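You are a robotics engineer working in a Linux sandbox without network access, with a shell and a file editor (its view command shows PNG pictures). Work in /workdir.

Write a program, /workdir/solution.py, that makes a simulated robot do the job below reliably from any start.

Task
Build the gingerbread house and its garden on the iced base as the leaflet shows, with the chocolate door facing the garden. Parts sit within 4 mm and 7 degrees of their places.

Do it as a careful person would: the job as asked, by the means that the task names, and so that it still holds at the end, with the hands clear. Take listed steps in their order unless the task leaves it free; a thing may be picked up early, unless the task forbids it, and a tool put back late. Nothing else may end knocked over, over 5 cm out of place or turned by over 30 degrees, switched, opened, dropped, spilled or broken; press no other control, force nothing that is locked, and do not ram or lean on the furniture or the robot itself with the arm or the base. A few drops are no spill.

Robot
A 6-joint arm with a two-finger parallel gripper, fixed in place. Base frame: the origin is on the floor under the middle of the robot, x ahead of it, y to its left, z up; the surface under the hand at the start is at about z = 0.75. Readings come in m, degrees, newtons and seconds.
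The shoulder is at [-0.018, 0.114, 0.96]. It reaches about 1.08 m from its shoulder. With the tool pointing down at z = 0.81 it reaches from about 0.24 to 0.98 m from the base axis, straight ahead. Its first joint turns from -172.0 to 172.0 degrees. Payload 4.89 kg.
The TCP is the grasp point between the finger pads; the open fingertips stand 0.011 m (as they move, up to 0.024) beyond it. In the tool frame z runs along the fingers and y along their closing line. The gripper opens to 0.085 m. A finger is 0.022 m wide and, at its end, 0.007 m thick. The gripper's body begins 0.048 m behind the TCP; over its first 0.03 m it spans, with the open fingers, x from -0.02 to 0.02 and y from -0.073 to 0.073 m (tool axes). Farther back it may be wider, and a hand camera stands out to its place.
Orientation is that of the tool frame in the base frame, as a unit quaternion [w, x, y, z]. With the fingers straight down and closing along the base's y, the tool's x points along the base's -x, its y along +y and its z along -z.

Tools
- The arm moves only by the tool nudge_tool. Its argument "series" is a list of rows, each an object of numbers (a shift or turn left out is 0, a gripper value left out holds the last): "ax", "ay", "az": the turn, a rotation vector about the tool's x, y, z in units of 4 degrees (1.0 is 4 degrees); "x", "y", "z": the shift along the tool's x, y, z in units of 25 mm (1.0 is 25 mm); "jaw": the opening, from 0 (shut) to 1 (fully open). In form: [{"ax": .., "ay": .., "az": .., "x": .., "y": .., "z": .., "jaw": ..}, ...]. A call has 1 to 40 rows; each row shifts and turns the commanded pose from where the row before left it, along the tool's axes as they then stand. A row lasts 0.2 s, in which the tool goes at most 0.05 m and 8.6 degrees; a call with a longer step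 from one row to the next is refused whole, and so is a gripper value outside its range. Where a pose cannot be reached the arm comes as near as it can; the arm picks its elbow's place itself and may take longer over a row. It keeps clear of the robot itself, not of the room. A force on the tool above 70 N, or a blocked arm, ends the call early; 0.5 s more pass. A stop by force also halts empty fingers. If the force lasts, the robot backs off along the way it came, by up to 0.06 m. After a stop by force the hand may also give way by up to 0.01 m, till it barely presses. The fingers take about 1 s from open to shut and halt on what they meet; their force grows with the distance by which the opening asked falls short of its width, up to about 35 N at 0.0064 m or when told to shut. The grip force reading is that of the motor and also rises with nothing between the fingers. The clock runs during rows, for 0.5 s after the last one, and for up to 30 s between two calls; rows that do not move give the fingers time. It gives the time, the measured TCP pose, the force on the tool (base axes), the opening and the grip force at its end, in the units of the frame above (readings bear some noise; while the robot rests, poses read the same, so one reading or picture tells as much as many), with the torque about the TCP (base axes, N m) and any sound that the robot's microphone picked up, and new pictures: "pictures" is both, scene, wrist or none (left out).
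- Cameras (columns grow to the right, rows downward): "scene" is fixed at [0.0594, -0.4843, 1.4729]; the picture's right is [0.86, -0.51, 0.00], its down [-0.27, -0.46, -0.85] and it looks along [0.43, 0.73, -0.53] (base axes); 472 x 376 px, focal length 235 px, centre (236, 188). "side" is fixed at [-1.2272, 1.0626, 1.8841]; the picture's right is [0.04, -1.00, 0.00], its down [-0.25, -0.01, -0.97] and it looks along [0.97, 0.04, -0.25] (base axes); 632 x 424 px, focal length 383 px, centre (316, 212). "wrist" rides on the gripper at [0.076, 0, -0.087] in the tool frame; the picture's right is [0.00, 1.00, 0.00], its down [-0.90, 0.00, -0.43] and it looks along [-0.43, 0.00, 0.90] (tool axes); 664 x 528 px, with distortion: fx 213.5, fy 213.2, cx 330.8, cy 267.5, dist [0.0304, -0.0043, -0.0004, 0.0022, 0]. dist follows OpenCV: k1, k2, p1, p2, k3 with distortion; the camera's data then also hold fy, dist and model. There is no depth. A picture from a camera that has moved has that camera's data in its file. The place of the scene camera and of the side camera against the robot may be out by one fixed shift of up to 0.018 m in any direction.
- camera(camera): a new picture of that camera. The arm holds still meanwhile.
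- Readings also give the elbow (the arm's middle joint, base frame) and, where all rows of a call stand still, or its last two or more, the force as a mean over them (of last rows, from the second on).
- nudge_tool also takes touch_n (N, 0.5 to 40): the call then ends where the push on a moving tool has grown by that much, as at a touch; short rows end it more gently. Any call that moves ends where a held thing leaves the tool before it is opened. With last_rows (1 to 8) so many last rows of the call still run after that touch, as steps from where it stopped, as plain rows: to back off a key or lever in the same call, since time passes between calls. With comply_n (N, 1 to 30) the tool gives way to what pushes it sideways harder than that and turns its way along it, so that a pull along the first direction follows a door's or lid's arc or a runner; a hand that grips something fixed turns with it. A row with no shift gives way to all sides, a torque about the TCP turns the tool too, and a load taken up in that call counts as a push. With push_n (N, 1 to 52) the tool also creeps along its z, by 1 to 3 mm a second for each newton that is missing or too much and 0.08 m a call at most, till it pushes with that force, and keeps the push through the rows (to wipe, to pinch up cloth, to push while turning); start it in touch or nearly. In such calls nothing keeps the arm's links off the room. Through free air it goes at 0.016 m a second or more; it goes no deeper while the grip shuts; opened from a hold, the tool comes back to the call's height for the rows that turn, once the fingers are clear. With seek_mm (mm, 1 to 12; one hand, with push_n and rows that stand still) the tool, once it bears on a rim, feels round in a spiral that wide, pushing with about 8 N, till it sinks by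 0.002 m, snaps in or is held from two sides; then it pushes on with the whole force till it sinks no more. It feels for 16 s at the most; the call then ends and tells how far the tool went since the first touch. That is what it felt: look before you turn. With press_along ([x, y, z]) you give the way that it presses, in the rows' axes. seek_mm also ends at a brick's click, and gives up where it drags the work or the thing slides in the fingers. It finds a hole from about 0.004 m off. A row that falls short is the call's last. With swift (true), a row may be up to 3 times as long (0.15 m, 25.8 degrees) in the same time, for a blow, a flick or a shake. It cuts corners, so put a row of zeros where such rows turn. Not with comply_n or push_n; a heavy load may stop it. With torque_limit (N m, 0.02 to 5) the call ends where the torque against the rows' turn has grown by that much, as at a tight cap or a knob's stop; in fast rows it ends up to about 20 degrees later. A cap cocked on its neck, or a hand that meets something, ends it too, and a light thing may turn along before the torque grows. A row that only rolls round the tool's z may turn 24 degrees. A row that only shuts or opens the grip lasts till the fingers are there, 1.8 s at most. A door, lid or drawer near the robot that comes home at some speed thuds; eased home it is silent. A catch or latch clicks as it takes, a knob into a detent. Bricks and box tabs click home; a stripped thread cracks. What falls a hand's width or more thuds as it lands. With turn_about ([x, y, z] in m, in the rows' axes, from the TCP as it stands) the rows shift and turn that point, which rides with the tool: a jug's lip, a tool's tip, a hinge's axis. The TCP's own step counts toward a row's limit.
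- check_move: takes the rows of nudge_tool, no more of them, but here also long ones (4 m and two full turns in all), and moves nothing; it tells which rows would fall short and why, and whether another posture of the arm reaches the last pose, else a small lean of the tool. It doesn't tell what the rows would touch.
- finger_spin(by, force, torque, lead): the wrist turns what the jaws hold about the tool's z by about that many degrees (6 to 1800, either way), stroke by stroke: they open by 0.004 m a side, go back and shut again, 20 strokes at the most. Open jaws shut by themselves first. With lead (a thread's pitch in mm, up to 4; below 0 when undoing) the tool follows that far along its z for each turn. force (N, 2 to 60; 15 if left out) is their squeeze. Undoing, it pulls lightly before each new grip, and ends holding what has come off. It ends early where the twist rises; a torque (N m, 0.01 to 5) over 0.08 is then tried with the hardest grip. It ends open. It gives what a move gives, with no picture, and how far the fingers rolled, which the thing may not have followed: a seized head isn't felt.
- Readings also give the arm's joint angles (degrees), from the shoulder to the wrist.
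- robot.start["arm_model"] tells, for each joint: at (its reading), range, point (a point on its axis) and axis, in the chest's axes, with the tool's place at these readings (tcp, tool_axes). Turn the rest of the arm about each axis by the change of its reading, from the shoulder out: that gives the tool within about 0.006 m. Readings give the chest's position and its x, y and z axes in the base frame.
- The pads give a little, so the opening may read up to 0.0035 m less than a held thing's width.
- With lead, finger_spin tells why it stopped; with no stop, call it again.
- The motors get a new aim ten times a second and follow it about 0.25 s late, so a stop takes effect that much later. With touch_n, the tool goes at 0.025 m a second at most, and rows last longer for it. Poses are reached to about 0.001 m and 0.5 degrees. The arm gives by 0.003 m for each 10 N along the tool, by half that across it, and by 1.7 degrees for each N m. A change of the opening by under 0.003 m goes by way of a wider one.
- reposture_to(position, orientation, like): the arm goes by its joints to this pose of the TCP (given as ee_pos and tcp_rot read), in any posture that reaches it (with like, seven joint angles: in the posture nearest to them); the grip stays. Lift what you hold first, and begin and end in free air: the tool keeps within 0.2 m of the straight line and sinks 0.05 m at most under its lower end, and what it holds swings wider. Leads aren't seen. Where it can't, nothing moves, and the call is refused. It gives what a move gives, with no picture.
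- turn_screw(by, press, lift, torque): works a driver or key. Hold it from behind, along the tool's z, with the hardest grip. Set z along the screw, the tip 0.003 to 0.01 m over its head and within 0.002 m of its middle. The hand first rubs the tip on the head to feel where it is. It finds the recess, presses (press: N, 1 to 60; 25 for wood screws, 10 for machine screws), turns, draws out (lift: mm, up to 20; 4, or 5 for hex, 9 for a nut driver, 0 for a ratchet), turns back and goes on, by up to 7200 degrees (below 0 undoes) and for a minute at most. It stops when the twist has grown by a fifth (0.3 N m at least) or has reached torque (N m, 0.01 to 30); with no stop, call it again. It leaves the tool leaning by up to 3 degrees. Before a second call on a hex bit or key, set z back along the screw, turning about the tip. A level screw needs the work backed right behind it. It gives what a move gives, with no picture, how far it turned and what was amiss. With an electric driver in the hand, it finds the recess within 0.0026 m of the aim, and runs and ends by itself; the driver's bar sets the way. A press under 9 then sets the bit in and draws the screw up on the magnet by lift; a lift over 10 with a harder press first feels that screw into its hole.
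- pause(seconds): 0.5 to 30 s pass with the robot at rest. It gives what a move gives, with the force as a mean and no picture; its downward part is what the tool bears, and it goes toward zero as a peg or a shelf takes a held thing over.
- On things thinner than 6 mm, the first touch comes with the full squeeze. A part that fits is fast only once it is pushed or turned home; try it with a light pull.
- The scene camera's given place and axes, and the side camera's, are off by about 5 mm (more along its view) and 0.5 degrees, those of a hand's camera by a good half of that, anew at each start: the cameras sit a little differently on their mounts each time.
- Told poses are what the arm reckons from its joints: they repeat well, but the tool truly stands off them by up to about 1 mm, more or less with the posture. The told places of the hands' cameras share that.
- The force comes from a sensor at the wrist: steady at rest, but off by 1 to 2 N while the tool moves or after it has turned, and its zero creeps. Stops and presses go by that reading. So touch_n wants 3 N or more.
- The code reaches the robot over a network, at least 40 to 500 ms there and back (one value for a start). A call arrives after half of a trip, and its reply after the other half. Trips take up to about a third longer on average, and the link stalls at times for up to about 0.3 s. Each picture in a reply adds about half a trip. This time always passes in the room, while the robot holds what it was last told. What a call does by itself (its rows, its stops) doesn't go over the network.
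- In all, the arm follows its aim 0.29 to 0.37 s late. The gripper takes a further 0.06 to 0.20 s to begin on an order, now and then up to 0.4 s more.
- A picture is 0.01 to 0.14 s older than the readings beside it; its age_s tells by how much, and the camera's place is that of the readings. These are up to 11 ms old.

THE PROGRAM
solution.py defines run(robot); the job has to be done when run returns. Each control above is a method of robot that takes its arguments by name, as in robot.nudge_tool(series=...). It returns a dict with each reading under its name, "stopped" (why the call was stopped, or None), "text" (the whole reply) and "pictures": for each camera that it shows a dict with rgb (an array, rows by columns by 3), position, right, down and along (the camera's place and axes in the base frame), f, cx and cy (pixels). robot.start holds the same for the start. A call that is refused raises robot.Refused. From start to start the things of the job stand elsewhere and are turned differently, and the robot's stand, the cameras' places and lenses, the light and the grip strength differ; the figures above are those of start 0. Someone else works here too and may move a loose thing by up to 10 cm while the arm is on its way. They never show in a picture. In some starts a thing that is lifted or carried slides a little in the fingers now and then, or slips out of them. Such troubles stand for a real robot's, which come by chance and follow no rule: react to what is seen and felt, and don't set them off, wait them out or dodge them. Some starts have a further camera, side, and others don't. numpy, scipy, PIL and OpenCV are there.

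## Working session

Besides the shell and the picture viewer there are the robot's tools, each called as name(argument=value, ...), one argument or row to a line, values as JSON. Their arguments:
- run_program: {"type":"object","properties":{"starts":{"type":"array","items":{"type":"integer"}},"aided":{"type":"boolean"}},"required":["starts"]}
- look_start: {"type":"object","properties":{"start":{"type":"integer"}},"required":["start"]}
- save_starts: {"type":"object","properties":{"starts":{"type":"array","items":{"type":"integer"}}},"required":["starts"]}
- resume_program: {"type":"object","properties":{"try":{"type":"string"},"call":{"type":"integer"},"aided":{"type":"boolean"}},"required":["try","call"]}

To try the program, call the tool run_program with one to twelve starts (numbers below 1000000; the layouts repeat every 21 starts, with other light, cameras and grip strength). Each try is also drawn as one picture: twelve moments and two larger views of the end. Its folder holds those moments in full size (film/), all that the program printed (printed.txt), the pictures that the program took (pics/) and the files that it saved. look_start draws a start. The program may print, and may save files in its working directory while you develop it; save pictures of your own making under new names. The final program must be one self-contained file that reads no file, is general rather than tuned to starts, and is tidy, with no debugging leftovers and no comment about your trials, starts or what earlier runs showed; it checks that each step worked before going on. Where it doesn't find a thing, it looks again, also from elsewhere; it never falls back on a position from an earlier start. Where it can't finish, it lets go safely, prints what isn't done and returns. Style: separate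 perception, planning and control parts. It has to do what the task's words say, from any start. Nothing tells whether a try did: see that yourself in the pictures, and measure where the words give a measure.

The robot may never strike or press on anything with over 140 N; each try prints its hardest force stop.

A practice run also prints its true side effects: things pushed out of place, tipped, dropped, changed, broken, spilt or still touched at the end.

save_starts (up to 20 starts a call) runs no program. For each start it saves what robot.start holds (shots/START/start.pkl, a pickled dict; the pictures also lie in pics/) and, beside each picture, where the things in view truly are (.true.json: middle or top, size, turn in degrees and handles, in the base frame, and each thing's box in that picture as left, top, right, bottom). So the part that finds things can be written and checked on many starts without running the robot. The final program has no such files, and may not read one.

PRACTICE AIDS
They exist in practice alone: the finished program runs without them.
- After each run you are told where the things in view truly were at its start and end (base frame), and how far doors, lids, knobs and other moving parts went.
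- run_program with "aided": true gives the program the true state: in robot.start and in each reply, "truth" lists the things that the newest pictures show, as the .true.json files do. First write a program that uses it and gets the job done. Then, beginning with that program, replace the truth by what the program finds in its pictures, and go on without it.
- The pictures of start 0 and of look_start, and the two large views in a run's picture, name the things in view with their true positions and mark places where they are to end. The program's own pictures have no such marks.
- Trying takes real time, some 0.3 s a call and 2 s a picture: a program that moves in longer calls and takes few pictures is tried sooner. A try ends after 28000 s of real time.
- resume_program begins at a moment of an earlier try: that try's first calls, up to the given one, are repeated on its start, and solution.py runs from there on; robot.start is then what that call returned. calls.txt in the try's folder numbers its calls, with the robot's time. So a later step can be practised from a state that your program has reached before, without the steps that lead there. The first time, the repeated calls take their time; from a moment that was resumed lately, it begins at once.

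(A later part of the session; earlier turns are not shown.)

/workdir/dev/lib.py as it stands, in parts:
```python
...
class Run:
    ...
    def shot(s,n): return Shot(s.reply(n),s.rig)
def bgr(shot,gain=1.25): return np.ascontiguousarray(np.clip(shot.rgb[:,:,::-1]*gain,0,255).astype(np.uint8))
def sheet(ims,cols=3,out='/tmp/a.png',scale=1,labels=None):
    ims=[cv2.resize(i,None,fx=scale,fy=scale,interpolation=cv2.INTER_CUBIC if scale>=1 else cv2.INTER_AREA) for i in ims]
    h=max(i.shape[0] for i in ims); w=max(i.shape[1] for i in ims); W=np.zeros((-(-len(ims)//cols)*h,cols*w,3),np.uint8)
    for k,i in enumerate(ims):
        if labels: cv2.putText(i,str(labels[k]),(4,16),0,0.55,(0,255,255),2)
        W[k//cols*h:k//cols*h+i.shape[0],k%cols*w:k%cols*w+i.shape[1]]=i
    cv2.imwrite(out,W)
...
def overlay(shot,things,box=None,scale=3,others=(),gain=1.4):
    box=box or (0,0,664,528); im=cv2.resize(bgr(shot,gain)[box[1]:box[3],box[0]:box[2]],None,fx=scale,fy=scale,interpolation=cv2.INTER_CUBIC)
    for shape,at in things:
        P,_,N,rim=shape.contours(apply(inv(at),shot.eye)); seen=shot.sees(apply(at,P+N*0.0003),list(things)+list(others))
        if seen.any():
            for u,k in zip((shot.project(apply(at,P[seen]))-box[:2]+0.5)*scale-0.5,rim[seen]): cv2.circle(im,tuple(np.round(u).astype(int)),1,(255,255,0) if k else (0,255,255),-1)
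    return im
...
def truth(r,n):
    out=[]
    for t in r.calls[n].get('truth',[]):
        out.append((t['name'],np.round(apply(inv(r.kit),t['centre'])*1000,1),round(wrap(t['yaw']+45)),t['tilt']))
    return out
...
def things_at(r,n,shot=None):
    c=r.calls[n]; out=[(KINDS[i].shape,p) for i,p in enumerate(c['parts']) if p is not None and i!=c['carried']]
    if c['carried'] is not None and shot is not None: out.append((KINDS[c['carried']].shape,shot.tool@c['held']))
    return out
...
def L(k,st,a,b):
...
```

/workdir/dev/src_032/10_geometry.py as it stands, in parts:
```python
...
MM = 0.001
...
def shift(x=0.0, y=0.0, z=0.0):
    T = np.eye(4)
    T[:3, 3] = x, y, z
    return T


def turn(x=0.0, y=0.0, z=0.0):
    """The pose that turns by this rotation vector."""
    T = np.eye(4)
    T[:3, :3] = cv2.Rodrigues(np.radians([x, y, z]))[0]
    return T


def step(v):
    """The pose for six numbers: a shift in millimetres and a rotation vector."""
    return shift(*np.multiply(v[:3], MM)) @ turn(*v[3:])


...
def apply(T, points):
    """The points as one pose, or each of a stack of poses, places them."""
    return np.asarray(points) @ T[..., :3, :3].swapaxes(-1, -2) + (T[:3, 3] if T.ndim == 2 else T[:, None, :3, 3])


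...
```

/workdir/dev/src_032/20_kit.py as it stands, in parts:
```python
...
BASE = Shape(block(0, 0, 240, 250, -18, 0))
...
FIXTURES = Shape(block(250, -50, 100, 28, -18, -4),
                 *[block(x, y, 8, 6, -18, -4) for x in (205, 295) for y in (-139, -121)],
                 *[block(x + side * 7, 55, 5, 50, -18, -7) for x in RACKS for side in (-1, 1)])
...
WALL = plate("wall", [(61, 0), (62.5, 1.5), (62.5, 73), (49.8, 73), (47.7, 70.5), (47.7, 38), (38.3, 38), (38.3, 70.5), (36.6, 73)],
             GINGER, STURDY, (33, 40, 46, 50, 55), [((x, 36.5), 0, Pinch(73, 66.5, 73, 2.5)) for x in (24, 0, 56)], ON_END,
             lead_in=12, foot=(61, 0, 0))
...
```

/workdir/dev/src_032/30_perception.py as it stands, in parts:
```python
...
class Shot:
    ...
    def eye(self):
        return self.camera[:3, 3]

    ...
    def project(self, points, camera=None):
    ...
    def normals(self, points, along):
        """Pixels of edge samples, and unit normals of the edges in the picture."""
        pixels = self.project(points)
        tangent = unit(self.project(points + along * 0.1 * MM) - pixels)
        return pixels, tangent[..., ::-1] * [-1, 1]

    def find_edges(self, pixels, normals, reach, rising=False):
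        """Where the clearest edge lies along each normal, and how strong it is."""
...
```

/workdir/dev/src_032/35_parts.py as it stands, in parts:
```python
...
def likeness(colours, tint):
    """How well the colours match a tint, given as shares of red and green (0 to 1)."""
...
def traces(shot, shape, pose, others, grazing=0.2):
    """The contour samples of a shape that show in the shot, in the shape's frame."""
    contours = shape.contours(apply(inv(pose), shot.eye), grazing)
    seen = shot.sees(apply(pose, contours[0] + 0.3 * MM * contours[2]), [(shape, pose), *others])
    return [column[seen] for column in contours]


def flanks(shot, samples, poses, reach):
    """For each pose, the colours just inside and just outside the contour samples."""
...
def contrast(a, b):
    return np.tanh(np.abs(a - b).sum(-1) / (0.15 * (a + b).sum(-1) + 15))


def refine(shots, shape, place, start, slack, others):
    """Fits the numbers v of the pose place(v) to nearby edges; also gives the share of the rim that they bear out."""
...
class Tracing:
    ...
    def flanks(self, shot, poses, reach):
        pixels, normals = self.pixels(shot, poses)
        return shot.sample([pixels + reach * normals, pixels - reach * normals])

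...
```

View /workdir/runs/032_start118/film.png

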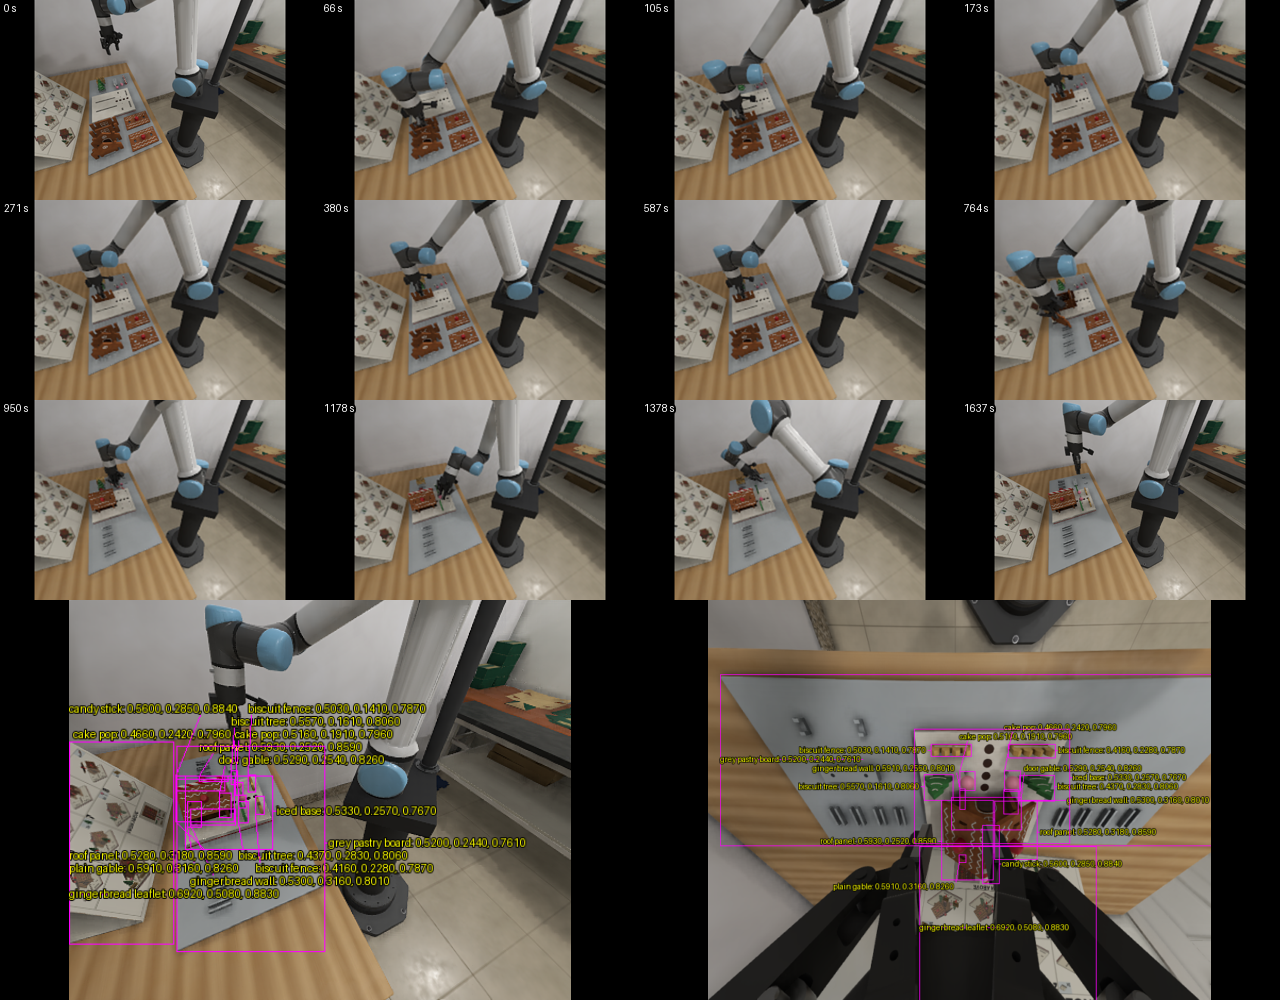

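```bash
cd /workdir/dev && cat > /tmp/t.py <<'E'
from lib import *
L(32,118,14,80)
E
python3 - < /tmp/t.py
```

```text
 #14 n14 [-179.8 53.9 94.8] h90 l0 F[2.7, -1.1, 1.4] w0.0151 g0.1 
fit wall [-179.73 55.88 -18.00 0.00 0.00 89.98] [ 0.88 -0.27 0.00 0.00 -0.00 -0.02] 0.962 grip 0 0.0
 #15 n3 [-180.4 55.7 87.1] h90 l0 F[2.1, -1.1, 2.2] w0.0151 g0.0 
 #16 n12 [-179.4 55.7 39.0] h90 l0 F[0.0, 0.2, -0.3] w0.0151 g0.1 T4 
 #17 n1 [-179.5 55.8 39.1] h90 l0 F[-0.1, 0.5, -0.1] w0.0068 g22.2 
 #18 c [-179.5 55.8 39.1] h90 l0 F[-0.1, 0.5, -0.1] w0.0068 g22.2 taken 
 #19 n5 [-179.4 55.6 53.9] h90 l0 F[0.5, 0.3, -1.2] w0.0068 g22.1 TRUE [0.1, -0.5, 13.8] t0 y-90
 follow -0.03 [-0.12 0.01 14.26 0.00 0.00 -0.00] 0.83
trouble: it has slipped in the fingers
 #20 n3 [-179.4 55.6 53.9] h90 l0 F[0.2, -0.4, -0.2] w0.0068 g21.9 T5 
 #21 n10 [-179.3 56.0 53.9] h90 l0 F[0.2, 0.1, 0.4] w0.0068 g22.2 T3 STOP 3: the force on the tool changed by as much as 
 #22 n10 [-179.3 56.0 53.9] h90 l0 F[0.1, 0.3, 0.6] w0.0068 g22.1 T5 STOP 3: the force on the tool changed by as much as 
 #23 n1 [-179.2 56.1 53.9] h90 l0 F[-0.3, -0.1, 0.1] w0.0109 g0.1 
 #24 n1 [-179.3 55.9 53.9] h90 l0 F[-0.2, -0.2, 0.0] w0.0148 g0.0 
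 #25 n7 [-179.3 55.5 108.4] h90 l0 F[0.0, 0.1, 0.1] w0.0148 g0.1 
 #26 n10 [ 0.3 -19.3 189.7] h90 l10 F[-0.1, -0.2, -0.3] w0.0399 g0.1 
 #27 n10 [-179.9 55.6 95.0] h90 l0 F[-0.3, -0.4, 0.7] w0.0148 g0.0 
fit wall [-179.31 58.41 -18.00 0.00 -0.00 89.77] [ 2.53 -0.42 0.00 -0.00 -0.00 -0.21] 0.658 grip 0 0
 #28 n3 [-179.7 58.3 87.1] h90 l0 F[-0.2, -0.7, 1.1] w0.0148 g0.0 
 #29 n12 [-179.0 58.5 39.3] h90 l0 F[0.4, 0.3, 0.3] w0.0148 g0.0 T4 
 #30 n1 [-179.0 58.5 39.4] h90 l0 F[0.5, 0.0, 0.5] w0.0071 g7.3 
 #31 c [-179.0 58.5 39.4] h90 l0 F[0.5, 0.0, 0.5] w0.0071 g7.3 taken 
 #32 n5 [-179.4 58.0 53.5] h90 l0 F[0.1, 0.6, -1.5] w0.0071 g7.2 TRUE [2.3, -0.6, 0.1] t0 y-90
 #33 n8 [-144.3 55.3 48.4] h90 l0 F[-0.1, -0.1, 0.1] w0.0071 g6.8 T5 TRUE [1.8, -0.1, -0.0] t0 y-90
 #34 n7 [-116.8 53.4 63.1] h90 l0 F[0.0, 0.3, -0.9] w0.0071 g7.1 T5 TRUE [2.0, -0.1, -0.3] t0 y-90
 #35 n8 [-75.3 50.0 63.0] h90 l0 F[-0.3, -0.1, -0.5] w0.0071 g7.0 T5 TRUE [2.2, -0.4, -0.4] t0 y-90
 #36 n7 [-39.6 46.2 62.3] h90 l0 F[0.0, 0.1, -0.8] w0.0071 g7.0 T5 TRUE [2.7, -0.1, -0.1] t0 y-90
 #37 n8 [ 1.6 43.9 63.7] h90 l0 F[0.0, -0.3, -0.6] w0.0071 g7.2 T5 TRUE [2.4, -0.3, -0.7] t0 y-90
 #38 n9 [ 42.9 39.5 63.4] h90 l0 F[0.1, 0.3, -0.5] w0.0071 g6.8 T5 TRUE [2.3, -0.0, 0.0] t0 y-90
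 #39 n4 [ 42.4 40.0 60.4] h90 l0 F[0.4, 0.2, -0.3] w0.0071 g7.6 
 #40 n7 [ 42.3 40.4 53.8] h90 l0 F[0.8, 0.6, 1.2] w0.0071 g7.5 T5 TRUE [2.4, 0.1, -0.6] t3 y-90
 follow 0.63 [ 0.00 0.00 0.84 0.00 0.00 -0.00] 0.71
 follow 0.63 [ 1.76 0.00 -2.06 0.00 3.35 -0.00] 0.78
 seated [-0.03 0.16 7.89 -0.26 0.20 -0.08] [-0.04 0.07 7.67 -0.03 0.24 8.10] True
 #41 n7 [ 42.6 40.7 51.1] h90 l0 F[0.3, 0.1, 0.5] w0.0071 g7.7 T5 STOP 4: the force on the tool changed by as much as wa TRUE [2.0, -0.3, -1.3] t5 y-90
 follow 0.4 [ 0.00 0.00 0.77 -0.00 0.00 0.00] 0.58
 follow 0.4 [ 1.68 0.00 -2.09 0.00 4.77 -0.00] 0.8
 seated [-5.16 -0.11 7.47 -0.26 4.93 -0.11] [-5.39 -0.23 2.22 -4.93 0.01 12.71] True
 #42 n4 [ 42.7 40.7 63.0] h90 l5 F[-0.6, 0.1, -0.9] w0.0071 g7.7 TRUE [0.0, -0.2, 1.6] t0 y-90
 follow 0.69 [ 0.02 0.00 0.03 0.00 0.00 -0.00] 0.69
 follow 0.69 [-0.26 0.00 -0.41 0.00 1.18 -0.00] 0.71
trouble: it has slipped in the fingers
 landing [ 58.00 46.00 0.00 0.00 0.00 90.20]
 #43 n10 [ 58.1 45.7 81.8] h90 l0 F[0.2, 0.1, -0.8] w0.0071 g7.5 T8 
 #44 n3 [ 58.1 45.7 81.8] h90 l0 F[-0.1, -0.2, -0.4] w0.0071 g7.2 T5 
 #45 n18 [ 57.5 46.2 56.6] h90 l1 F[0.5, -0.3, 0.9] w0.0071 g7.3 T3 STOP 16: the force on the tool changed by as much as 
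 #46 n1 [ 57.5 46.2 56.6] h90 l1 F[0.1, -0.1, 0.2] w0.0109 g0.1 
 #47 n1 [ 57.7 46.5 56.9] h91 l0 F[0.0, 0.0, 0.3] w0.0148 g0.0 
 #48 n7 [ 57.7 46.3 112.1] h91 l0 F[0.1, 0.0, -0.3] w0.0148 g0.1 
 #49 n7 [ -0.0 -19.4 189.6] h90 l10 F[0.6, -0.3, -0.8] w0.0396 g0.1 
 #50 n7 [ 58.3 45.9 112.5] h90 l0 F[-0.6, -0.1, 0.0] w0.0196 g0.1 
fit wall [57.90 45.92 0.00 0.00 -0.00 89.93] [-0.08 0.10 0.00 0.00 -0.00 -0.26] 0.684 grip 0 0.02 0.
 #51 n3 [ 57.7 45.3 105.7] h90 l0 F[0.1, 0.2, 0.5] w0.0196 g0.1 
 #52 n12 [ 58.1 46.0 57.5] h90 l0 F[0.0, -0.1, 0.2] w0.0196 g0.0 T4 
 #53 n1 [ 57.9 46.0 57.5] h90 l0 F[-0.3, 0.1, 0.1] w0.0068 g22.7 
 #54 c [ 57.9 46.0 57.5] h90 l0 F[-0.3, 0.1, 0.1] w0.0068 g22.7 taken 
 #55 n5 [ 57.3 46.3 72.0] h90 l0 F[0.2, 0.1, -1.2] w0.0068 g22.3 TRUE [2.2, 0.1, -0.5] t0 y-90
 follow 0.67 [-0.00 -0.00 0.01 -0.00 -0.00 0.00] 0.67
 follow 0.67 [ 1.98 0.00 -1.51 0.00 0.70 0.00] 0.81
 #56 n7 [ 43.4 40.3 63.1] h90 l0 F[0.1, 0.1, -0.4] w0.0068 g22.1 T5 TRUE [2.5, -0.4, -0.4] t0 y-90
 #57 n4 [ 42.7 40.7 60.1] h90 l0 F[0.0, -0.1, 0.0] w0.0068 g22.3 
 #58 n4 [ 42.4 40.2 60.4] h90 l0 F[-0.2, 0.3, -0.2] w0.0068 g22.3 
 #59 n4 [ 43.4 39.5 60.9] h90 l0 F[0.0, -0.1, -0.2] w0.0068 g22.7 
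 #60 n4 [ 42.9 41.0 60.7] h90 l0 F[-0.4, -0.2, -0.4] w0.0068 g22.5 
 #61 n4 [ 42.8 41.0 59.9] h90 l0 F[-0.2, -0.1, 0.0] w0.0068 g21.9 
 #62 n4 [ 42.5 40.2 60.8] h90 l0 F[-0.2, -0.2, -0.2] w0.0068 g22.2 
 #63 n4 [ 42.9 39.9 60.4] h90 l0 F[-0.3, 0.0, -0.1] w0.0068 g22.5 
 #64 n4 [ 43.5 40.6 60.7] h90 l0 F[-0.3, -0.1, 0.1] w0.0068 g22.0 
 #65 n4 [ 42.2 40.3 60.5] h90 l0 F[-0.5, 0.1, -0.3] w0.0068 g22.6 
 #66 n4 [ 42.8 40.2 60.4] h90 l0 F[-0.6, 0.0, -0.3] w0.0068 g22.5 
 #67 n7 [ 42.9 40.4 56.5] h90 l0 F[0.4, 0.3, 0.4] w0.0068 g21.8 T5 STOP 6: the force on the tool changed by as much as w TRUE [1.9, -0.1, -1.0] t1 y-90
 seated [ 0.23 -0.06 10.46 0.14 0.03 -0.12] [ 0.23 -0.19 10.43 0.23 0.06 10.48] True
 #68 n3 [ 42.7 40.4 64.5] h90 l0 F[0.1, 0.0, -0.8] w0.0068 g21.9 TRUE [2.0, -0.4, 0.0] t1 y-90
 follow 0.68 [ 0.01 -0.00 0.10 -0.00 0.00 0.00] 0.69
 follow 0.68 [ 1.87 0.00 -1.72 0.00 1.34 0.00] 0.78
 #69 n4 [ 42.5 39.5 61.1] h90 l0 F[0.3, 0.1, -0.2] w0.0068 g22.3 
 #70 n7 [ 42.7 40.0 55.6] h90 l0 F[-0.3, 0.3, 3.6] w0.0068 g22.1 T5 TRUE [2.1, 0.4, -0.9] t1 y-90
 seated [-0.49 -0.09 9.46 0.12 0.25 -0.19] [-0.49 -0.29 9.19 -0.49 0.11 9.73] True
 #71 n3 [ 42.7 40.2 62.9] h90 l0 F[0.0, 0.0, -1.1] w0.0068 g21.8 TRUE [2.4, 0.3, -0.6] t1 y-90
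 follow 0.69 [-0.01 -0.00 0.22 -0.00 0.00 0.00] 0.71
 follow 0.69 [ 1.86 0.00 -1.79 -0.00 1.84 0.00] 0.77
 #72 n4 [ 42.5 40.2 60.8] h90 l0 F[0.0, 0.0, -0.6] w0.0068 g22.0 
 #73 n4 [ 43.4 40.5 60.3] h90 l0 F[-0.1, -0.2, -0.6] w0.0068 g22.4 
 #74 n7 [ 43.5 40.9 55.3] h90 l0 F[0.1, 0.8, 3.6] w0.0068 g22.3 T5 TRUE [2.3, 0.5, -0.2] t2 y-90
 seated [ 0.25 -0.54 9.22 0.09 0.22 -0.15] [ 0.25 -0.70 8.98 0.25 -0.38 9.45] True
 #75 n7 [ 43.4 41.4 51.0] h90 l0 F[1.0, 0.5, 0.9] w0.0068 g21.8 T5 STOP 6: the force on the tool changed by as much as w TRUE [2.1, -0.3, -1.5] t5 y-90
 follow 0.24 [-0.00 -0.00 0.47 -0.00 -0.00 -0.00] 0.27
 follow 0.24 [ 1.01 -0.00 -2.33 0.00 5.53 0.00] 0.68
 seated [-4.56 -0.51 7.48 0.06 5.68 -0.09] [-4.86 -0.60 1.44 -4.26 -0.41 13.51] True
 #76 n4 [ 43.2 40.4 62.3] h90 l5 F[0.1, 0.7, -0.8] w0.0068 g21.9 TRUE [0.5, 0.1, 1.0] t1 y-90
trouble: it has slipped in the fingers
 landing [ 58.00 46.00 0.00 0.00 0.00 89.91]
 #77 n10 [ 57.8 45.7 82.7] h90 l0 F[-0.2, -0.3, -0.3] w0.0068 g22.3 T8 
 #78 n3 [ 58.2 46.6 82.2] h90 l0 F[0.0, 0.2, -0.8] w0.0068 g22.0 T5 
 #79 n18 [ 58.3 46.3 61.5] h90 l0 F[0.6, 0.0, 1.4] w0.0068 g22.1 T3 STOP 13: the force on the tool changed by as much as 
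 #80 n8 [ 58.1 46.0 60.4] h90 l0 F[-0.1, -0.2, -1.2] w0.0068 g22.2 T5 STOP 4: the force on the tool changed by as much a 
```

```bash
cd /workdir/dev && cat > /tmp/t.py <<'E'
from lib import *
L(32,119,329,383)
E
python3 - < /tmp/t.py; grep -h "calibrate" ../runs/032*/log.txt
```

```text
 #329 n13 [ 132.0 -136.6 64.4] h145 l36 F[-0.7, 2.0, -1.1] w0.0348 g0.1 
fit cake pop [ 136.73 -140.42 -6.05 -9.30 -78.61 -11.29] [-0.09 -0.09 0.45 -0.00 0.00 0.00] 0.9 grip
 #330 n3 [ 131.3 -136.2 57.8] h145 l36 F[-1.3, 2.2, -1.2] w0.0348 g0.1 
 #331 n12 [ 131.4 -136.2 9.8] h145 l36 F[0.1, -0.2, 0.1] w0.0348 g0.1 T4 
 #332 n1 [ 131.4 -136.2 9.8] h145 l36 F[0.1, 0.1, 0.3] w0.0225 g0.6 
 #333 p [ 131.4 -136.2 9.8] h145 l36 F[0.0, 0.1, 0.3] w0.0219 g0.2 seconds=0.5 
 #334 p [ 131.4 -136.2 9.8] h145 l36 F[0.0, 0.0, 0.2] w0.0219 g0.3 seconds=0.5 
 #335 p [ 131.4 -136.2 9.8] h145 l36 F[0.2, 0.0, 0.1] w0.0219 g0.4 seconds=0.5 
 #336 c [ 131.4 -136.2 9.8] h145 l36 F[0.1, 0.1, 0.3] w0.0225 g0.6 taken 
 #337 n5 [ 131.3 -136.0 23.8] h145 l36 F[-0.2, -0.4, -0.8] w0.0219 g0.4 TRUE [-0.8, -0.7, 1.7] t73 y-107
 follow 0.8 [-0.01 -0.13 -0.20 0.20 -0.02 -0.00] 0.86
 follow 0.8 [-0.88 -0.08 -0.22 0.01 0.00 -0.05] 0.81
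 #338 n9 [ 94.3 -121.5 45.6] h130 l17 F[0.7, 0.2, 0.8] w0.0219 g0.4 T5 TRUE [-1.4, 0.1, 2.0] t56 y-126
 follow 0.73 [-0.01 -0.07 -0.04 0.86 -0.09 0.01] 0.81
 follow 0.81 [-0.03 -0.02 -0.00 0.02 -0.04 -0.02] 0.83
 #339 n9 [ 56.8 -106.3 59.4] h117 l2 F[0.3, 0.2, 0.5] w0.0219 g0.9 T5 TRUE [-2.6, -0.4, 1.9] t38 y-147
 follow 0.9 [-0.01 0.07 0.19 0.05 0.01 -0.01] 0.88
 follow 0.9 [ 0.18 0.08 0.21 0.04 -0.04 -0.03] 0.9
 #340 n9 [ 14.6 -88.8 65.3] h104 l25 F[0.2, 1.4, 0.3] w0.0219 g0.3 T5 TRUE [-2.3, -0.2, 2.6] t17 y-167
 follow 0.71 [ 0.03 0.18 0.51 -0.34 0.04 -0.00] 0.81
 follow 0.81 [ 0.02 -0.01 0.02 0.01 0.01 -0.01] 0.81
 #341 n11 [-29.9 -70.9 64.9] h92 l47 F[0.0, 1.0, 0.6] w0.0219 g0.7 T5 TRUE [-1.8, -0.2, 2.5] t8 y-179
 follow 0.82 [ 0.00 0.03 0.09 0.06 0.01 -0.01] 0.79
 follow 0.82 [ 0.00 0.03 0.09 0.03 0.02 -0.01] 0.8
 #342 n4 [-29.8 -71.0 62.9] h92 l47 F[-0.1, 1.0, 0.4] w0.0219 g0.5 
 #343 n4 [-30.0 -71.0 61.6] h92 l47 F[-0.3, 1.1, 0.4] w0.0219 g0.8 
 #344 n4 [-29.3 -72.1 61.8] h92 l47 F[-0.3, 1.0, 0.9] w0.0219 g0.1 
 #345 n4 [-29.9 -71.6 62.6] h92 l47 F[0.1, 0.5, 0.4] w0.0219 g0.4 
 #346 n7 [-29.9 -71.6 54.9] h92 l46 F[0.2, 0.1, 0.8] w0.0219 g0.2 T5 TRUE [-4.5, 0.5, -1.9] t9 y-180
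 follow 0.25 [ 0.15 1.65 4.51 -1.56 0.15 -0.01] 0.81
 follow 0.81 [ 0.02 -0.09 0.04 0.11 0.03 -0.01] 0.81
 seated [ 0.33 1.59 11.74 -1.64 0.15 0.04] [ 0.20 0.15 11.76 0.20 0.15 11.76] True
 #347 n3 [-31.7 -72.2 62.0] h93 l46 F[0.1, 0.0, -0.1] w0.0219 g0.3 TRUE [-1.6, 0.1, 1.9] t9 y-180
 follow 0.86 [ 0.01 -0.04 0.00 -0.08 0.01 -0.00] 0.85
 follow 0.86 [ 0.01 -0.05 -0.00 -0.04 0.00 -0.00] 0.85
 #348 n4 [-31.2 -73.6 57.9] h93 l46 F[-0.1, 0.2, 0.2] w0.0219 g0.2 
 #349 n4 [-31.2 -73.6 57.8] h93 l46 F[0.0, -0.1, 0.1] w0.0219 g0.3 
 #350 n4 [-31.2 -73.6 57.8] h93 l46 F[-0.3, 0.2, -0.3] w0.0219 g0.5 
 #351 n7 [-31.3 -73.7 50.2] h93 l46 F[0.1, -0.2, 0.5] w0.0219 g0.3 T5 TRUE [-3.7, 1.1, -2.6] t12 y-180
 follow 0.25 [ 0.17 1.64 4.68 -1.85 0.10 0.02] 0.72
 follow 0.72 [ 0.03 -0.06 0.05 0.05 -0.02 0.01] 0.69
 seated [ 1.96 1.45 11.71 -1.54 0.32 0.07] [ 1.68 0.11 11.73 1.68 0.11 11.73] True
 #352 n3 [-33.0 -73.9 56.9] h93 l45 F[0.1, -0.1, -0.5] w0.0219 g0.6 TRUE [0.3, -0.2, 0.9] t11 y-180
 follow 0.75 [ 0.04 -0.02 0.06 0.06 -0.04 0.01] 0.73
 follow 0.75 [ 0.04 -0.01 0.06 0.03 -0.03 0.01] 0.74
trouble: it has slipped in the fingers
 landing [ 136.73 -140.42 -6.05 -9.30 -78.61 -11.29]
 #353 n33 [ 131.3 -136.8 34.6] h145 l36 F[-0.8, -2.8, -1.6] w0.0219 g0.4 T8 
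 #354 n3 [ 131.3 -136.8 34.6] h145 l36 F[0.0, 0.0, 0.0] w0.0219 g0.5 T5 
 #355 n15 [ 131.3 -137.1 8.4] h145 l36 F[-0.1, 0.4, 0.1] w0.0219 g0.3 T3 
 #356 n1 [ 131.3 -137.1 8.5] h145 l36 F[0.0, 0.5, 0.1] w0.0261 g0.1 
 #357 n1 [ 131.3 -137.1 8.5] h145 l36 F[0.1, 0.4, 0.2] w0.03 g0.1 
 #358 n7 [ 131.1 -137.0 63.5] h145 l36 F[-0.4, 0.5, -0.4] w0.03 g0.1 
 #359 n17 [ 0.8 -19.5 190.8] h90 l10 F[-0.2, 3.5, 0.7] w0.0399 g0.0 
 #360 n17 [ 130.4 -136.7 63.7] h144 l36 F[-0.3, 0.2, 0.2] w0.0351 g0.1 
fit cake pop [ 129.63 -134.80 -6.05 -13.43 -78.18 -16.30] [-1.57 3.80 8.07 -5.89 -0.00 -1.14] 1.0 gr
 #361 n5 [ 124.2 -131.6 65.2] h149 l36 F[0.0, -0.2, -0.3] w0.0351 g0.1 
fit cake pop [ 129.46 -134.90 -6.05 -13.43 -78.18 -16.30] [-0.02 -0.15 0.12 -0.00 -0.00 -0.00] 1.0 g
 #362 n3 [ 124.3 -131.1 57.7] h149 l36 F[-0.3, -0.1, 0.3] w0.0351 g0.1 
 #363 n12 [ 124.4 -131.1 10.5] h149 l36 F[0.2, 0.0, -0.2] w0.0351 g0.1 T4 
 #364 n1 [ 124.3 -131.1 9.4] h149 l36 F[0.2, 0.2, -0.2] w0.0225 g0.1 
 #365 p [ 124.4 -131.0 9.4] h149 l36 F[0.1, 0.2, -0.1] w0.0225 g0.2 seconds=0.5 
 #366 p [ 124.4 -131.0 9.4] h149 l36 F[0.3, 0.2, -0.1] w0.0225 g0.4 seconds=0.5 
 #367 p [ 124.4 -131.0 9.4] h149 l36 F[0.1, 0.2, -0.1] w0.0225 g0.2 seconds=0.5 
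 #368 n2 [ 124.4 -131.0 9.4] h149 l36 F[0.3, 0.3, -0.3] w0.0219 g1.1 
 #369 c [ 124.4 -131.0 9.4] h149 l36 F[0.3, 0.3, -0.3] w0.0219 g1.1 taken 
 #370 n5 [ 123.5 -130.8 23.2] h149 l36 F[0.1, 0.2, -0.5] w0.0216 g1.0 TRUE [-0.0, -2.0, 0.7] t79 y-106
 follow 0.5 [-0.02 -0.25 -0.80 4.44 -0.16 -0.00] 0.87
 follow 0.87 [-0.43 -0.04 -0.08 0.01 -0.03 -0.04] 0.89
 #371 n9 [ 88.3 -117.5 49.2] h134 l18 F[0.4, -0.5, 0.4] w0.0216 g0.6 T5 TRUE [-0.1, -0.5, -0.1] t63 y-124
 follow 0.67 [-0.00 0.09 0.36 0.02 -0.05 0.02] 0.75
 follow 0.67 [ 0.61 0.12 0.41 0.01 -0.01 -0.01] 0.72
 #372 n8 [ 52.3 -103.6 59.5] h121 l5 F[0.2, 0.4, 0.6] w0.0216 g0.5 T5 TRUE [-0.7, -0.1, -0.1] t45 y-144
 follow 0.71 [-0.00 0.05 0.50 0.23 -0.06 0.01] 0.85
 follow 0.85 [-0.03 -0.04 0.00 0.05 -0.05 -0.03] 0.86
 #373 n9 [ 17.0 -89.6 65.6] h110 l21 F[0.6, 0.8, 0.4] w0.0216 g0.6 T5 TRUE [-0.5, -0.7, 0.1] t26 y-161
 follow 0.77 [ 0.02 -0.00 0.26 0.01 -0.08 0.02] 0.79
 follow 0.77 [ 0.14 0.00 0.28 0.01 -0.08 0.02] 0.78
 #374 n11 [-30.4 -71.0 64.7] h96 l45 F[-0.3, 1.2, 0.7] w0.0216 g0.1 T5 TRUE [-0.2, 0.4, 0.5] t1 y-175
 follow 0.76 [ 0.02 -0.05 -0.19 0.10 -0.09 0.02] 0.82
 follow 0.76 [ 0.02 -0.04 -0.18 0.07 -0.08 0.02] 0.82
 #375 n4 [-29.1 -69.1 62.7] h96 l45 F[-0.4, 1.2, 0.9] w0.0216 g0.6 
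 #376 n7 [-28.9 -69.2 55.6] h96 l45 F[0.2, 0.1, 0.6] w0.0216 g0.7 T5 TRUE [-3.2, 0.8, -2.4] t1 y-175
 follow 0.2 [ 0.06 1.38 4.94 -1.21 -0.01 0.02] 0.82
 follow 0.82 [ 0.00 -0.03 0.02 0.05 -0.06 0.01] 0.81
 seated [-1.67 2.81 12.44 -1.29 0.06 0.11] [-1.72 1.68 12.46 -1.72 1.68 12.46] True
 #377 n3 [-31.5 -68.8 61.3] h97 l45 F[0.4, -0.1, -0.2] w0.0216 g0.3 TRUE [0.5, -1.3, 1.4] t2 y-176
 follow 0.38 [ 0.01 -0.20 -0.60 1.81 -0.17 0.03] 0.81
 follow 0.81 [ 0.02 -0.02 -0.01 0.03 -0.10 0.03] 0.81
 #378 n4 [-32.7 -71.7 58.3] h96 l45 F[0.1, 0.2, 0.1] w0.0216 g0.2 
 #379 n4 [-31.6 -72.4 58.2] h96 l45 F[0.2, 0.4, -0.4] w0.0216 g0.1 
 #380 n4 [-32.5 -71.8 58.3] h96 l45 F[-0.1, 0.1, -0.2] w0.0216 g0.4 
 #381 n7 [-32.7 -71.9 50.8] h96 l45 F[0.2, 0.0, 0.6] w0.0216 g0.9 T5 TRUE [-3.7, 0.3, -2.7] t1 y-176
 follow 0.23 [ 0.07 1.52 5.12 -1.55 0.01 0.01] 0.83
 follow 0.83 [ 0.00 -0.01 0.02 0.02 -0.04 0.01] 0.83
 seated [ 0.25 -0.13 12.35 -1.62 0.12 0.15] [ 0.15 -1.55 12.37 0.15 -1.55 12.37] True
 #382 n3 [-34.4 -72.0 57.2] h97 l45 F[0.3, -0.3, -0.2] w0.0216 g0.3 TRUE [0.7, -1.7, 1.7] t4 y-177
 follow 0.34 [ 0.01 -0.34 -1.33 3.07 -0.21 0.02] 0.82
 follow 0.82 [ 0.03 0.01 -0.01 0.01 -0.10 0.03] 0.82
trouble: it has slipped in the fingers
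 landing [ 129.46 -134.90 -6.05 -13.43 -78.18 -16.30]
 #383 n33 [ 123.6 -131.0 33.5] h148 l36 F[-1.1, -2.0, -1.8] w0.0216 g0.6 T8 
calibrate [498.29 222.48 775.66   0.00   0.00 -45.00] [-1.36  2.13  2.61  0.19  0.06 -0.09] [ 0.88  0.92  1.01] 0.999
calibrate [498.45 293.57 775.85   0.00   0.00 -44.98] [ 3.37 -2.29 -3.87 -0.08  0.60  0.25] [ 1.11  1.15  1.21] 0.994
calibrate [497.87 222.28 775.49   0.00   0.00 -44.92] [ 2.19  3.51 -1.98  0.02 -0.21 -0.18] [ 0.81  0.87  0.97] 0.996
calibrate [533.37 258.23 775.50   0.00   0.00 -44.97] [ 1.46 -2.79  1.43  0.08 -0.05 -0.36] [ 1.07  1.09  1.15] 0.998
calibrate [533.74 328.75 775.50   0.00   0.00 -45.02] [-3.32  3.83  4.13 -0.02 -0.28  0.09] [ 1.11  1.15  1.32] 0.993
calibrate [568.86 293.97 776.16   0.00   0.00 -44.88] [ 4.12  0.19 -1.12 -0.16  0.26 -0.07] [ 1.07  1.15  1.27] 0.99
```

```bash
cd /workdir/dev && cat > /tmp/t.py <<'E'
from lib import *
r=Run(32,118); ims=[]
for n,y in ((14,55.88),(27,58.41),(27,56.0)):
    sh=r.shot(n); p=shift(-0.1795,y*MM,-0.018)@turn(z=90)
    ims.append(overlay(sh,[(WALL.shape,p)],(270,20,400,340),3))
    print(n,[t for t in truth(r,n) if 'wall' in t[0]])
sheet(ims,3)
E
python3 - < /tmp/t.py
```

```text
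14 [('gingerbread wall', array([-179.70,   54.80,   18.50]), -90, 0), ('gingerbread wall', array([-224.20,   55.60,   18.50]), -90, 0)]
27 [('gingerbread wall', array([-179.70,   56.30,   18.50]), -90, 0), ('gingerbread wall', array([-224.20,   55.60,   18.50]), -90, 0)]
27 [('gingerbread wall', array([-179.70,   56.30,   18.50]), -90, 0), ('gingerbread wall', array([-224.20,   55.60,   18.50]), -90, 0)]
```

View /tmp/a.png

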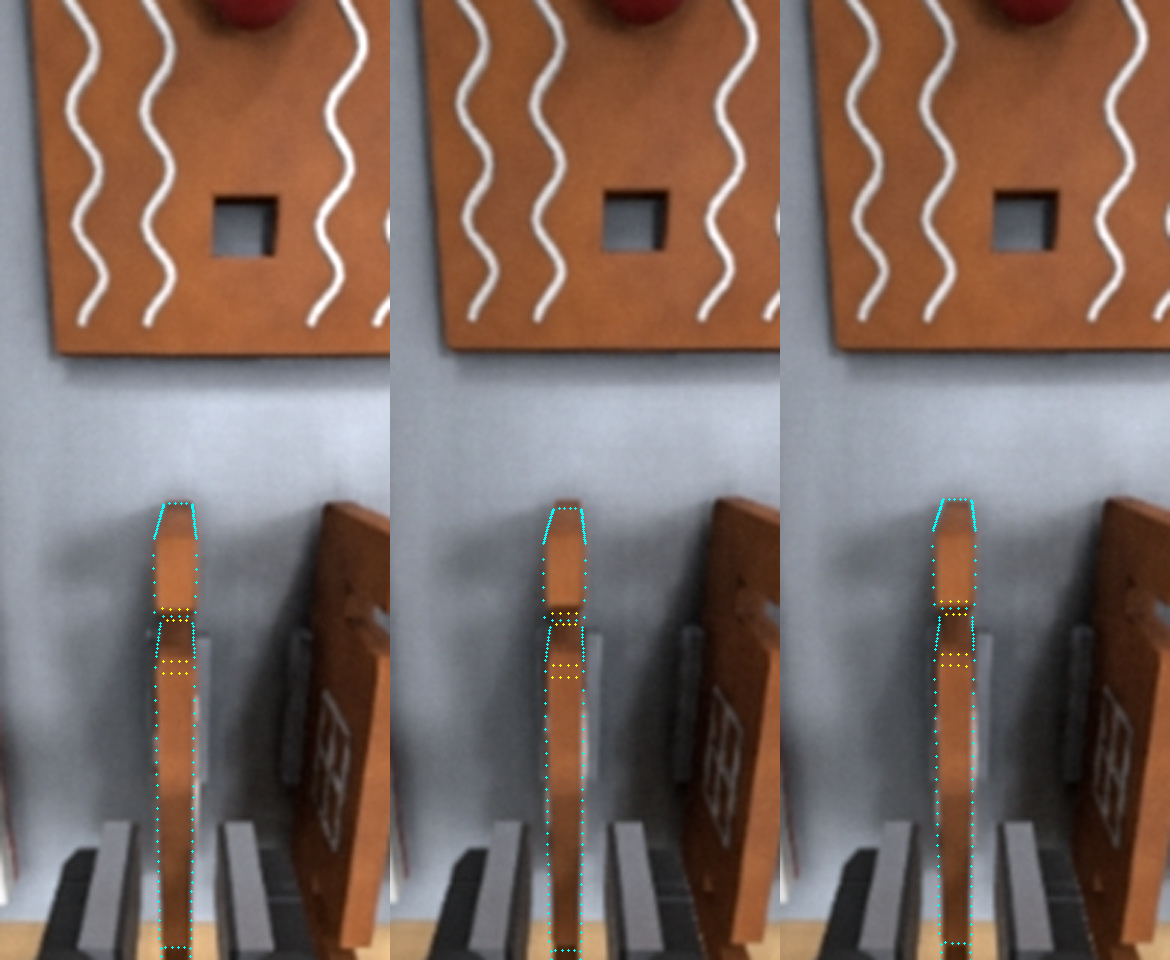

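```bash
cd /workdir/dev && cat ev_fit.py | head -40; cat > /tmp/t.py <<'E'
from lib import *
r=Run(32,118)
for n,y0,x0,z0 in ((14,55.9,-179.7,-18),(27,56,-179.4,-18),(50,43.7,57.9,0)):
    sh=r.shot(n); others=[(BASE,np.eye(4)),(FIXTURES,np.eye(4))]+things_at(r,n)[1:]
    print(n)
    for dy in np.arange(-3,4.1,1):
        p=shift(x0*MM,(y0+dy)*MM,z0*MM)@turn(z=90)
        s=traces(sh,WALL.shape,p,others); ms=[]
        for reach in (3,2,1.5,1):
            i,o=flanks(sh,s,p[None],reach); ms.append((contrast(i,o)+0.5*s[3]*(likeness(i,WALL.tint)-0.5*likeness(o,WALL.tint))).sum())
        v,sup=refine([sh],WALL.shape,lambda v:p@step(v),np.zeros(6),np.array(WALL.stray),others)
        print(dy,len(s[0]),np.array(ms),'->',v+[dy,0,0,0,0,0],round(sup,2))
E
python3 - < /tmp/t.py
```

```text
from lib import *
import collections
R=collections.defaultdict(list); Z=collections.defaultdict(list); sizes={}
for k in map(int,sys.argv[1:]):
  for d in sorted(glob.glob('/workdir/runs/%03d_*'%k)):
    r=Run(d); nominal=leaflet(); done=set()
    for t in r.last.get('truth',[]): sizes[t['name']]=t['size']
    for n in r.pics[-30:]:
        for name,p,yaw,tilt in truth(r,n):
            if abs(p[0])<100 and tilt in(0,38,90,142) and r.calls[n]['carried'] is None: Z[name].append(p[2])
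    for i,n0,held,ns in holds_of(r):
        if i in done or i in (9,10): continue
        done.add(i); n=max(m for m in r.pics if m<n0); s=r.shot(n); c=r.calls[n]; kind=KINDS[i]; guess=c['parts'][i]
        oth=[(BASE,np.eye(4)),(FIXTURES,np.eye(4))]+[(KINDS[j].shape,p) for j,p in enumerate(c['parts']) if p is not None and j!=i]
        pose,sup=confirm(s,kind,guess,oth); ts=[p for name,p,_,_ in truth(r,n) if NAMES[i] in name and 'leaflet' not in name]
        if not ts: continue
        t=min(ts,key=lambda p:np.linalg.norm(p-pose[:3,3]*1000)); R[i].append([*(pose[:2,3]*1000-t[:2]),sup,t[2],*(pose[:2,3]-nominal[i].pose[:2,3])*1000])
for i,v in sorted(R.items()): v=np.array(v); print(NAMES[i],i,len(v),'fit-true',v[:,:2].mean(0),'sd',v[:,:2].std(0),'support',v[:,2].mean().round(2),v[:,2].min().round(2),'z',v[:,3].mean().round(1),'fit-nominal',np.median(v[:,4:],0))
print({k:round(float(np.mean(v)),2) for k,v in Z.items()}); print(sizes)
14
-3.0 182 [ 200.53  180.81  163.93  131.19] -> [-0.09  0.03 -0.29  0.01  0.09 -0.02] 0.96
-2.0 182 [ 213.68  195.13  177.15  144.09] -> [-0.08  0.03 -0.30  0.01  0.09 -0.02] 0.96
-1.0 182 [ 220.97  207.92  190.63  156.74] -> [-0.07  0.03 -0.31  0.00  0.08 -0.02] 0.96
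0.0 182 [ 221.70  211.39  194.90  159.50] -> [-0.05  0.03 -0.31  0.01  0.08 -0.02] 0.96
1.0 182 [ 216.03  203.19  189.21  157.63] -> [-0.05  0.03 -0.31  0.01  0.07 -0.02] 0.97
2.0 180 [ 206.28  195.07  181.43  154.26] -> [-0.03  0.03 -0.32  0.01  0.07 -0.02] 0.97
3.0 180 [ 198.66  188.77  177.61  153.18] -> [ 0.01  0.03 -0.32  0.01  0.09 -0.02] 0.96
4.0 176 [ 192.97  186.03  174.31  149.93] -> [ 0.72  0.00 -0.18 -0.01  0.05 -0.01] 0.91
27
-3.0 184 [ 185.59  160.23  138.06  104.70] -> [-2.46 -0.50 -0.05 -0.17  0.03  0.27] 0.54
-2.0 182 [ 197.08  170.97  144.93  109.08] -> [ 0.70  0.13 -0.22 -0.04  0.10 -0.42] 0.63
-1.0 182 [ 208.74  185.20  158.23  119.92] -> [ 0.73  0.12 -0.24 -0.04  0.09 -0.42] 0.62
0.0 182 [ 216.99  194.88  172.01  131.57] -> [ 0.73  0.14 -0.24 -0.06  0.09 -0.41] 0.63
1.0 182 [ 219.76  199.52  173.27  133.31] -> [ 0.75  0.14 -0.23 -0.06  0.07 -0.40] 0.64
2.0 182 [ 215.36  196.52  172.42  130.13] -> [ 0.78  0.13 -0.25 -0.06  0.07 -0.40] 0.63
3.0 182 [ 208.37  192.33  172.23  134.34] -> [ 2.37 -0.12 -0.41 -0.06  0.07 -0.22] 0.65
4.0 182 [ 201.13  186.72  169.62  136.48] -> [ 2.40 -0.12 -0.35 -0.06  0.06 -0.23] 0.66
50
-3.0 184 [ 187.01  159.84  134.08   99.06] -> [ 0.91 -0.04 -0.37  0.02  0.02  0.03] 0.65
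-2.0 184 [ 203.51  174.47  145.40  105.02] -> [ 0.94 -0.04 -0.38  0.03  0.01  0.03] 0.66
-1.0 184 [ 218.24  188.17  160.53  119.85] -> [ 0.94 -0.04 -0.39  0.03  0.01  0.03] 0.65
0.0 182 [ 222.24  197.91  168.79  128.76] -> [ 0.96 -0.03 -0.40  0.03 -0.00  0.03] 0.66
1.0 182 [ 223.34  202.76  173.70  130.74] -> [ 0.99 -0.03 -0.41  0.03 -0.01  0.02] 0.66
2.0 182 [ 216.98  198.00  175.05  128.03] -> [ 1.02 -0.03 -0.41  0.03 -0.03  0.02] 0.66
3.0 182 [ 206.64  190.48  173.90  134.66] -> [ 2.16  0.05 -0.21  0.08 -0.01 -0.07] 0.68
4.0 182 [ 201.09  187.85  172.70  138.60] -> [ 2.23  0.05 -0.13  0.08  0.01 -0.07] 0.68
```

```bash
cd /workdir/dev && cat > /tmp/t.py <<'E'
from lib import *
r=Run(32,118); ims=[]
for n,y0,x0,z0 in ((14,55.9,-179.7,-18),(27,56.7,-179.4,-18),(50,44.7,57.9,0)):
    sh=r.shot(n); others=[(BASE,np.eye(4)),(FIXTURES,np.eye(4))]+things_at(r,n)[1:]
    p=shift(x0*MM,y0*MM,z0*MM)@turn(z=90)
    v,sup=refine([sh],WALL.shape,lambda v:p@step(v),np.zeros(6),np.array(WALL.stray),others); p=p@step(v)
    pts,al,out,rim=traces(sh,WALL.shape,p,others); px,nm=sh.normals(apply(p,pts),al@p[:3,:3].T)
    o=sh.project(apply(p,pts+out*1e-4))-px; nm*=np.sign((o*nm).sum(1))[:,None]
    f,s=sh.find_edges(px,nm,1.5); d=((f-px)*nm).sum(1)
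    side=rim&(np.abs(al[:,1])<0.5)
    for sg in (-1,1):
        m=side&(pts[:,1]*sg>0); print(n,sg,m.sum(),np.percentile(d[m],[10,50,90]),np.percentile(s[m],[10,50,90]))
    box=(300,170,370,340); ims.append(cv2.resize(bgr(sh,1.4)[box[1]:box[3],box[0]:box[2]],None,fx=6,fy=6,interpolation=cv2.INTER_NEAREST))
    print(r.calls[n]['pictures']['wrist'].get('age_s'),[ (t['name'],t['size']) for t in r.calls[n]['truth'] if 'wall' in t['name']])
sheet(ims,3)
E
python3 - < /tmp/t.py
```

```text
14 -1 71 [-0.40 -0.20  0.02] [  7.45  14.13  33.80]
14 1 71 [-0.38 -0.18  0.09] [ 11.98  18.15  41.50]
0.043 [('gingerbread wall', [0.125, 0.008, 0.073]), ('gingerbread wall', [0.125, 0.008, 0.073])]
27 -1 71 [-1.04 -0.32  0.09] [  6.29  13.17  32.78]
27 1 71 [-1.11 -0.79  0.30] [ 10.72  16.65  36.28]
0.055 [('gingerbread wall', [0.125, 0.008, 0.073]), ('gingerbread wall', [0.125, 0.008, 0.073])]
50 -1 71 [-1.55 -0.90 -0.63] [  7.23  14.02  28.19]
50 1 71 [-0.31 -0.16  0.05] [ 17.99  30.54  34.73]
0.033 [('gingerbread wall', [0.125, 0.008, 0.073]), ('gingerbread wall', [0.125, 0.008, 0.073])]
```

View /tmp/a.png

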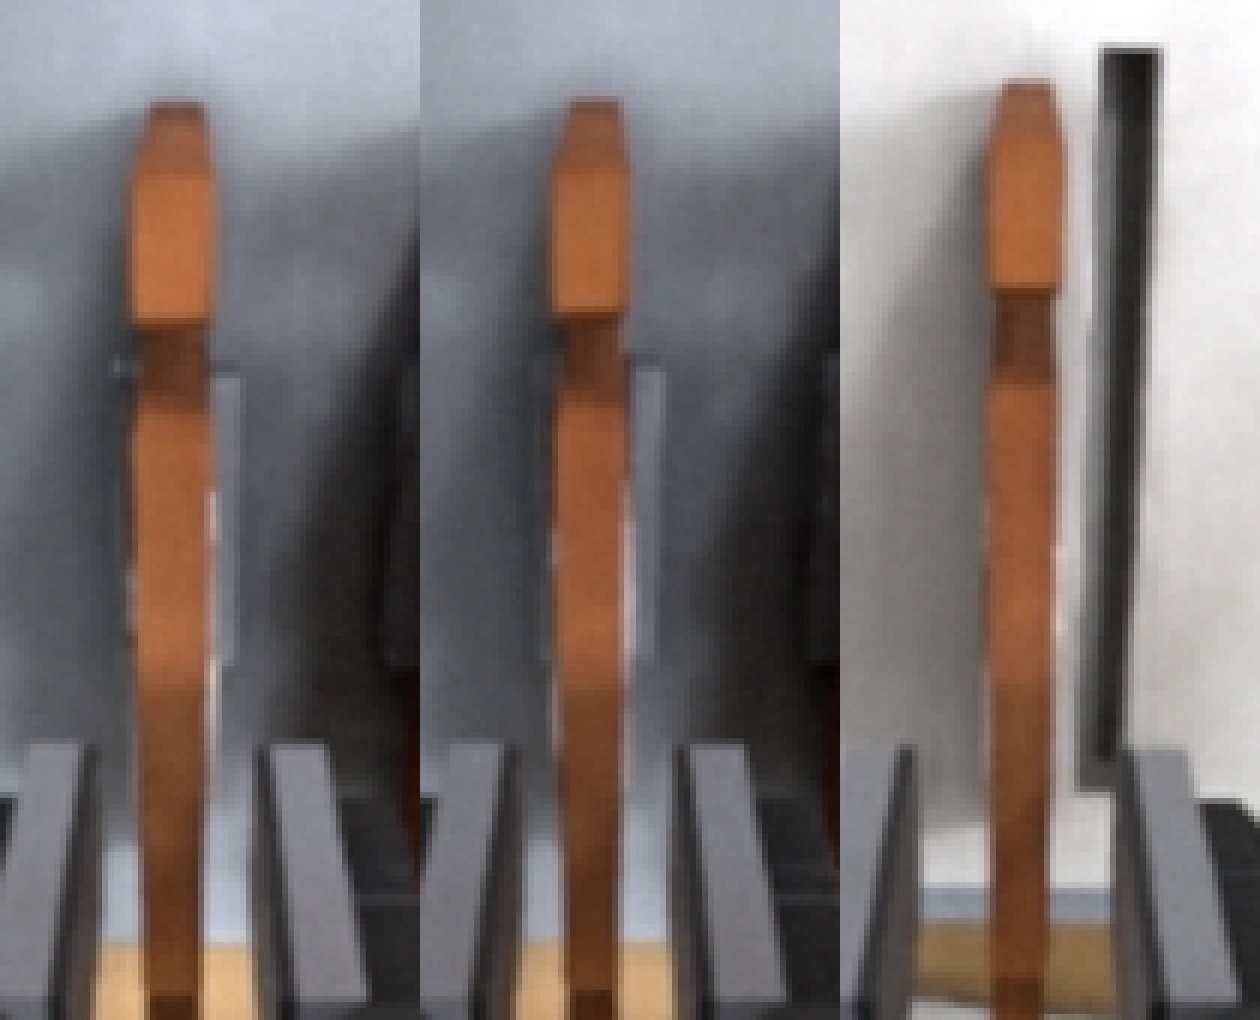

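```bash
cd /workdir/dev && cat > /tmp/t.py <<'E'
from lib import *
r=Run(32,118); ims=[]
print([n for n in r.pics if n<60])
for n in (18,19,25):
    box=(270,60,400,340); ims.append(cv2.resize(bgr(r.shot(n),1.4)[box[1]:box[3],box[0]:box[2]],None,fx=2,fy=2,interpolation=cv2.INTER_CUBIC))
for n in (13,26,49):
    sh=r.shot(n); p=r.calls[n]['parts'][0]; c=sh.project(apply(p,[[0,0,.036]]))[0].astype(int); x=np.clip(c[0]-70,0,524); y=np.clip(c[1]-90,0,340)
    ims.append(cv2.resize(bgr(sh,1.6)[y:y+186,x:x+140],None,fx=3,fy=3,interpolation=cv2.INTER_CUBIC))
sheet(ims,3,labels=[18,19,25,13,26,49])
for n in range(17,27): print(n,[l for l in r.calls[n]['text'].split('\n') if l.split(':')[0] in ('sound','heard') or 'sound' in l])
E
python3 - < /tmp/t.py
```

```text
[1, 2, 3, 4, 5, 6, 7, 8, 9, 10, 11, 12, 13, 14, 18, 19, 25, 26, 27, 31, 32, 33, 34, 35, 36, 37, 38, 40, 41, 42, 48, 49, 50, 54, 55, 56]
17 []
18 []
19 []
20 []
21 []
22 []
23 []
24 []
25 []
26 []
```

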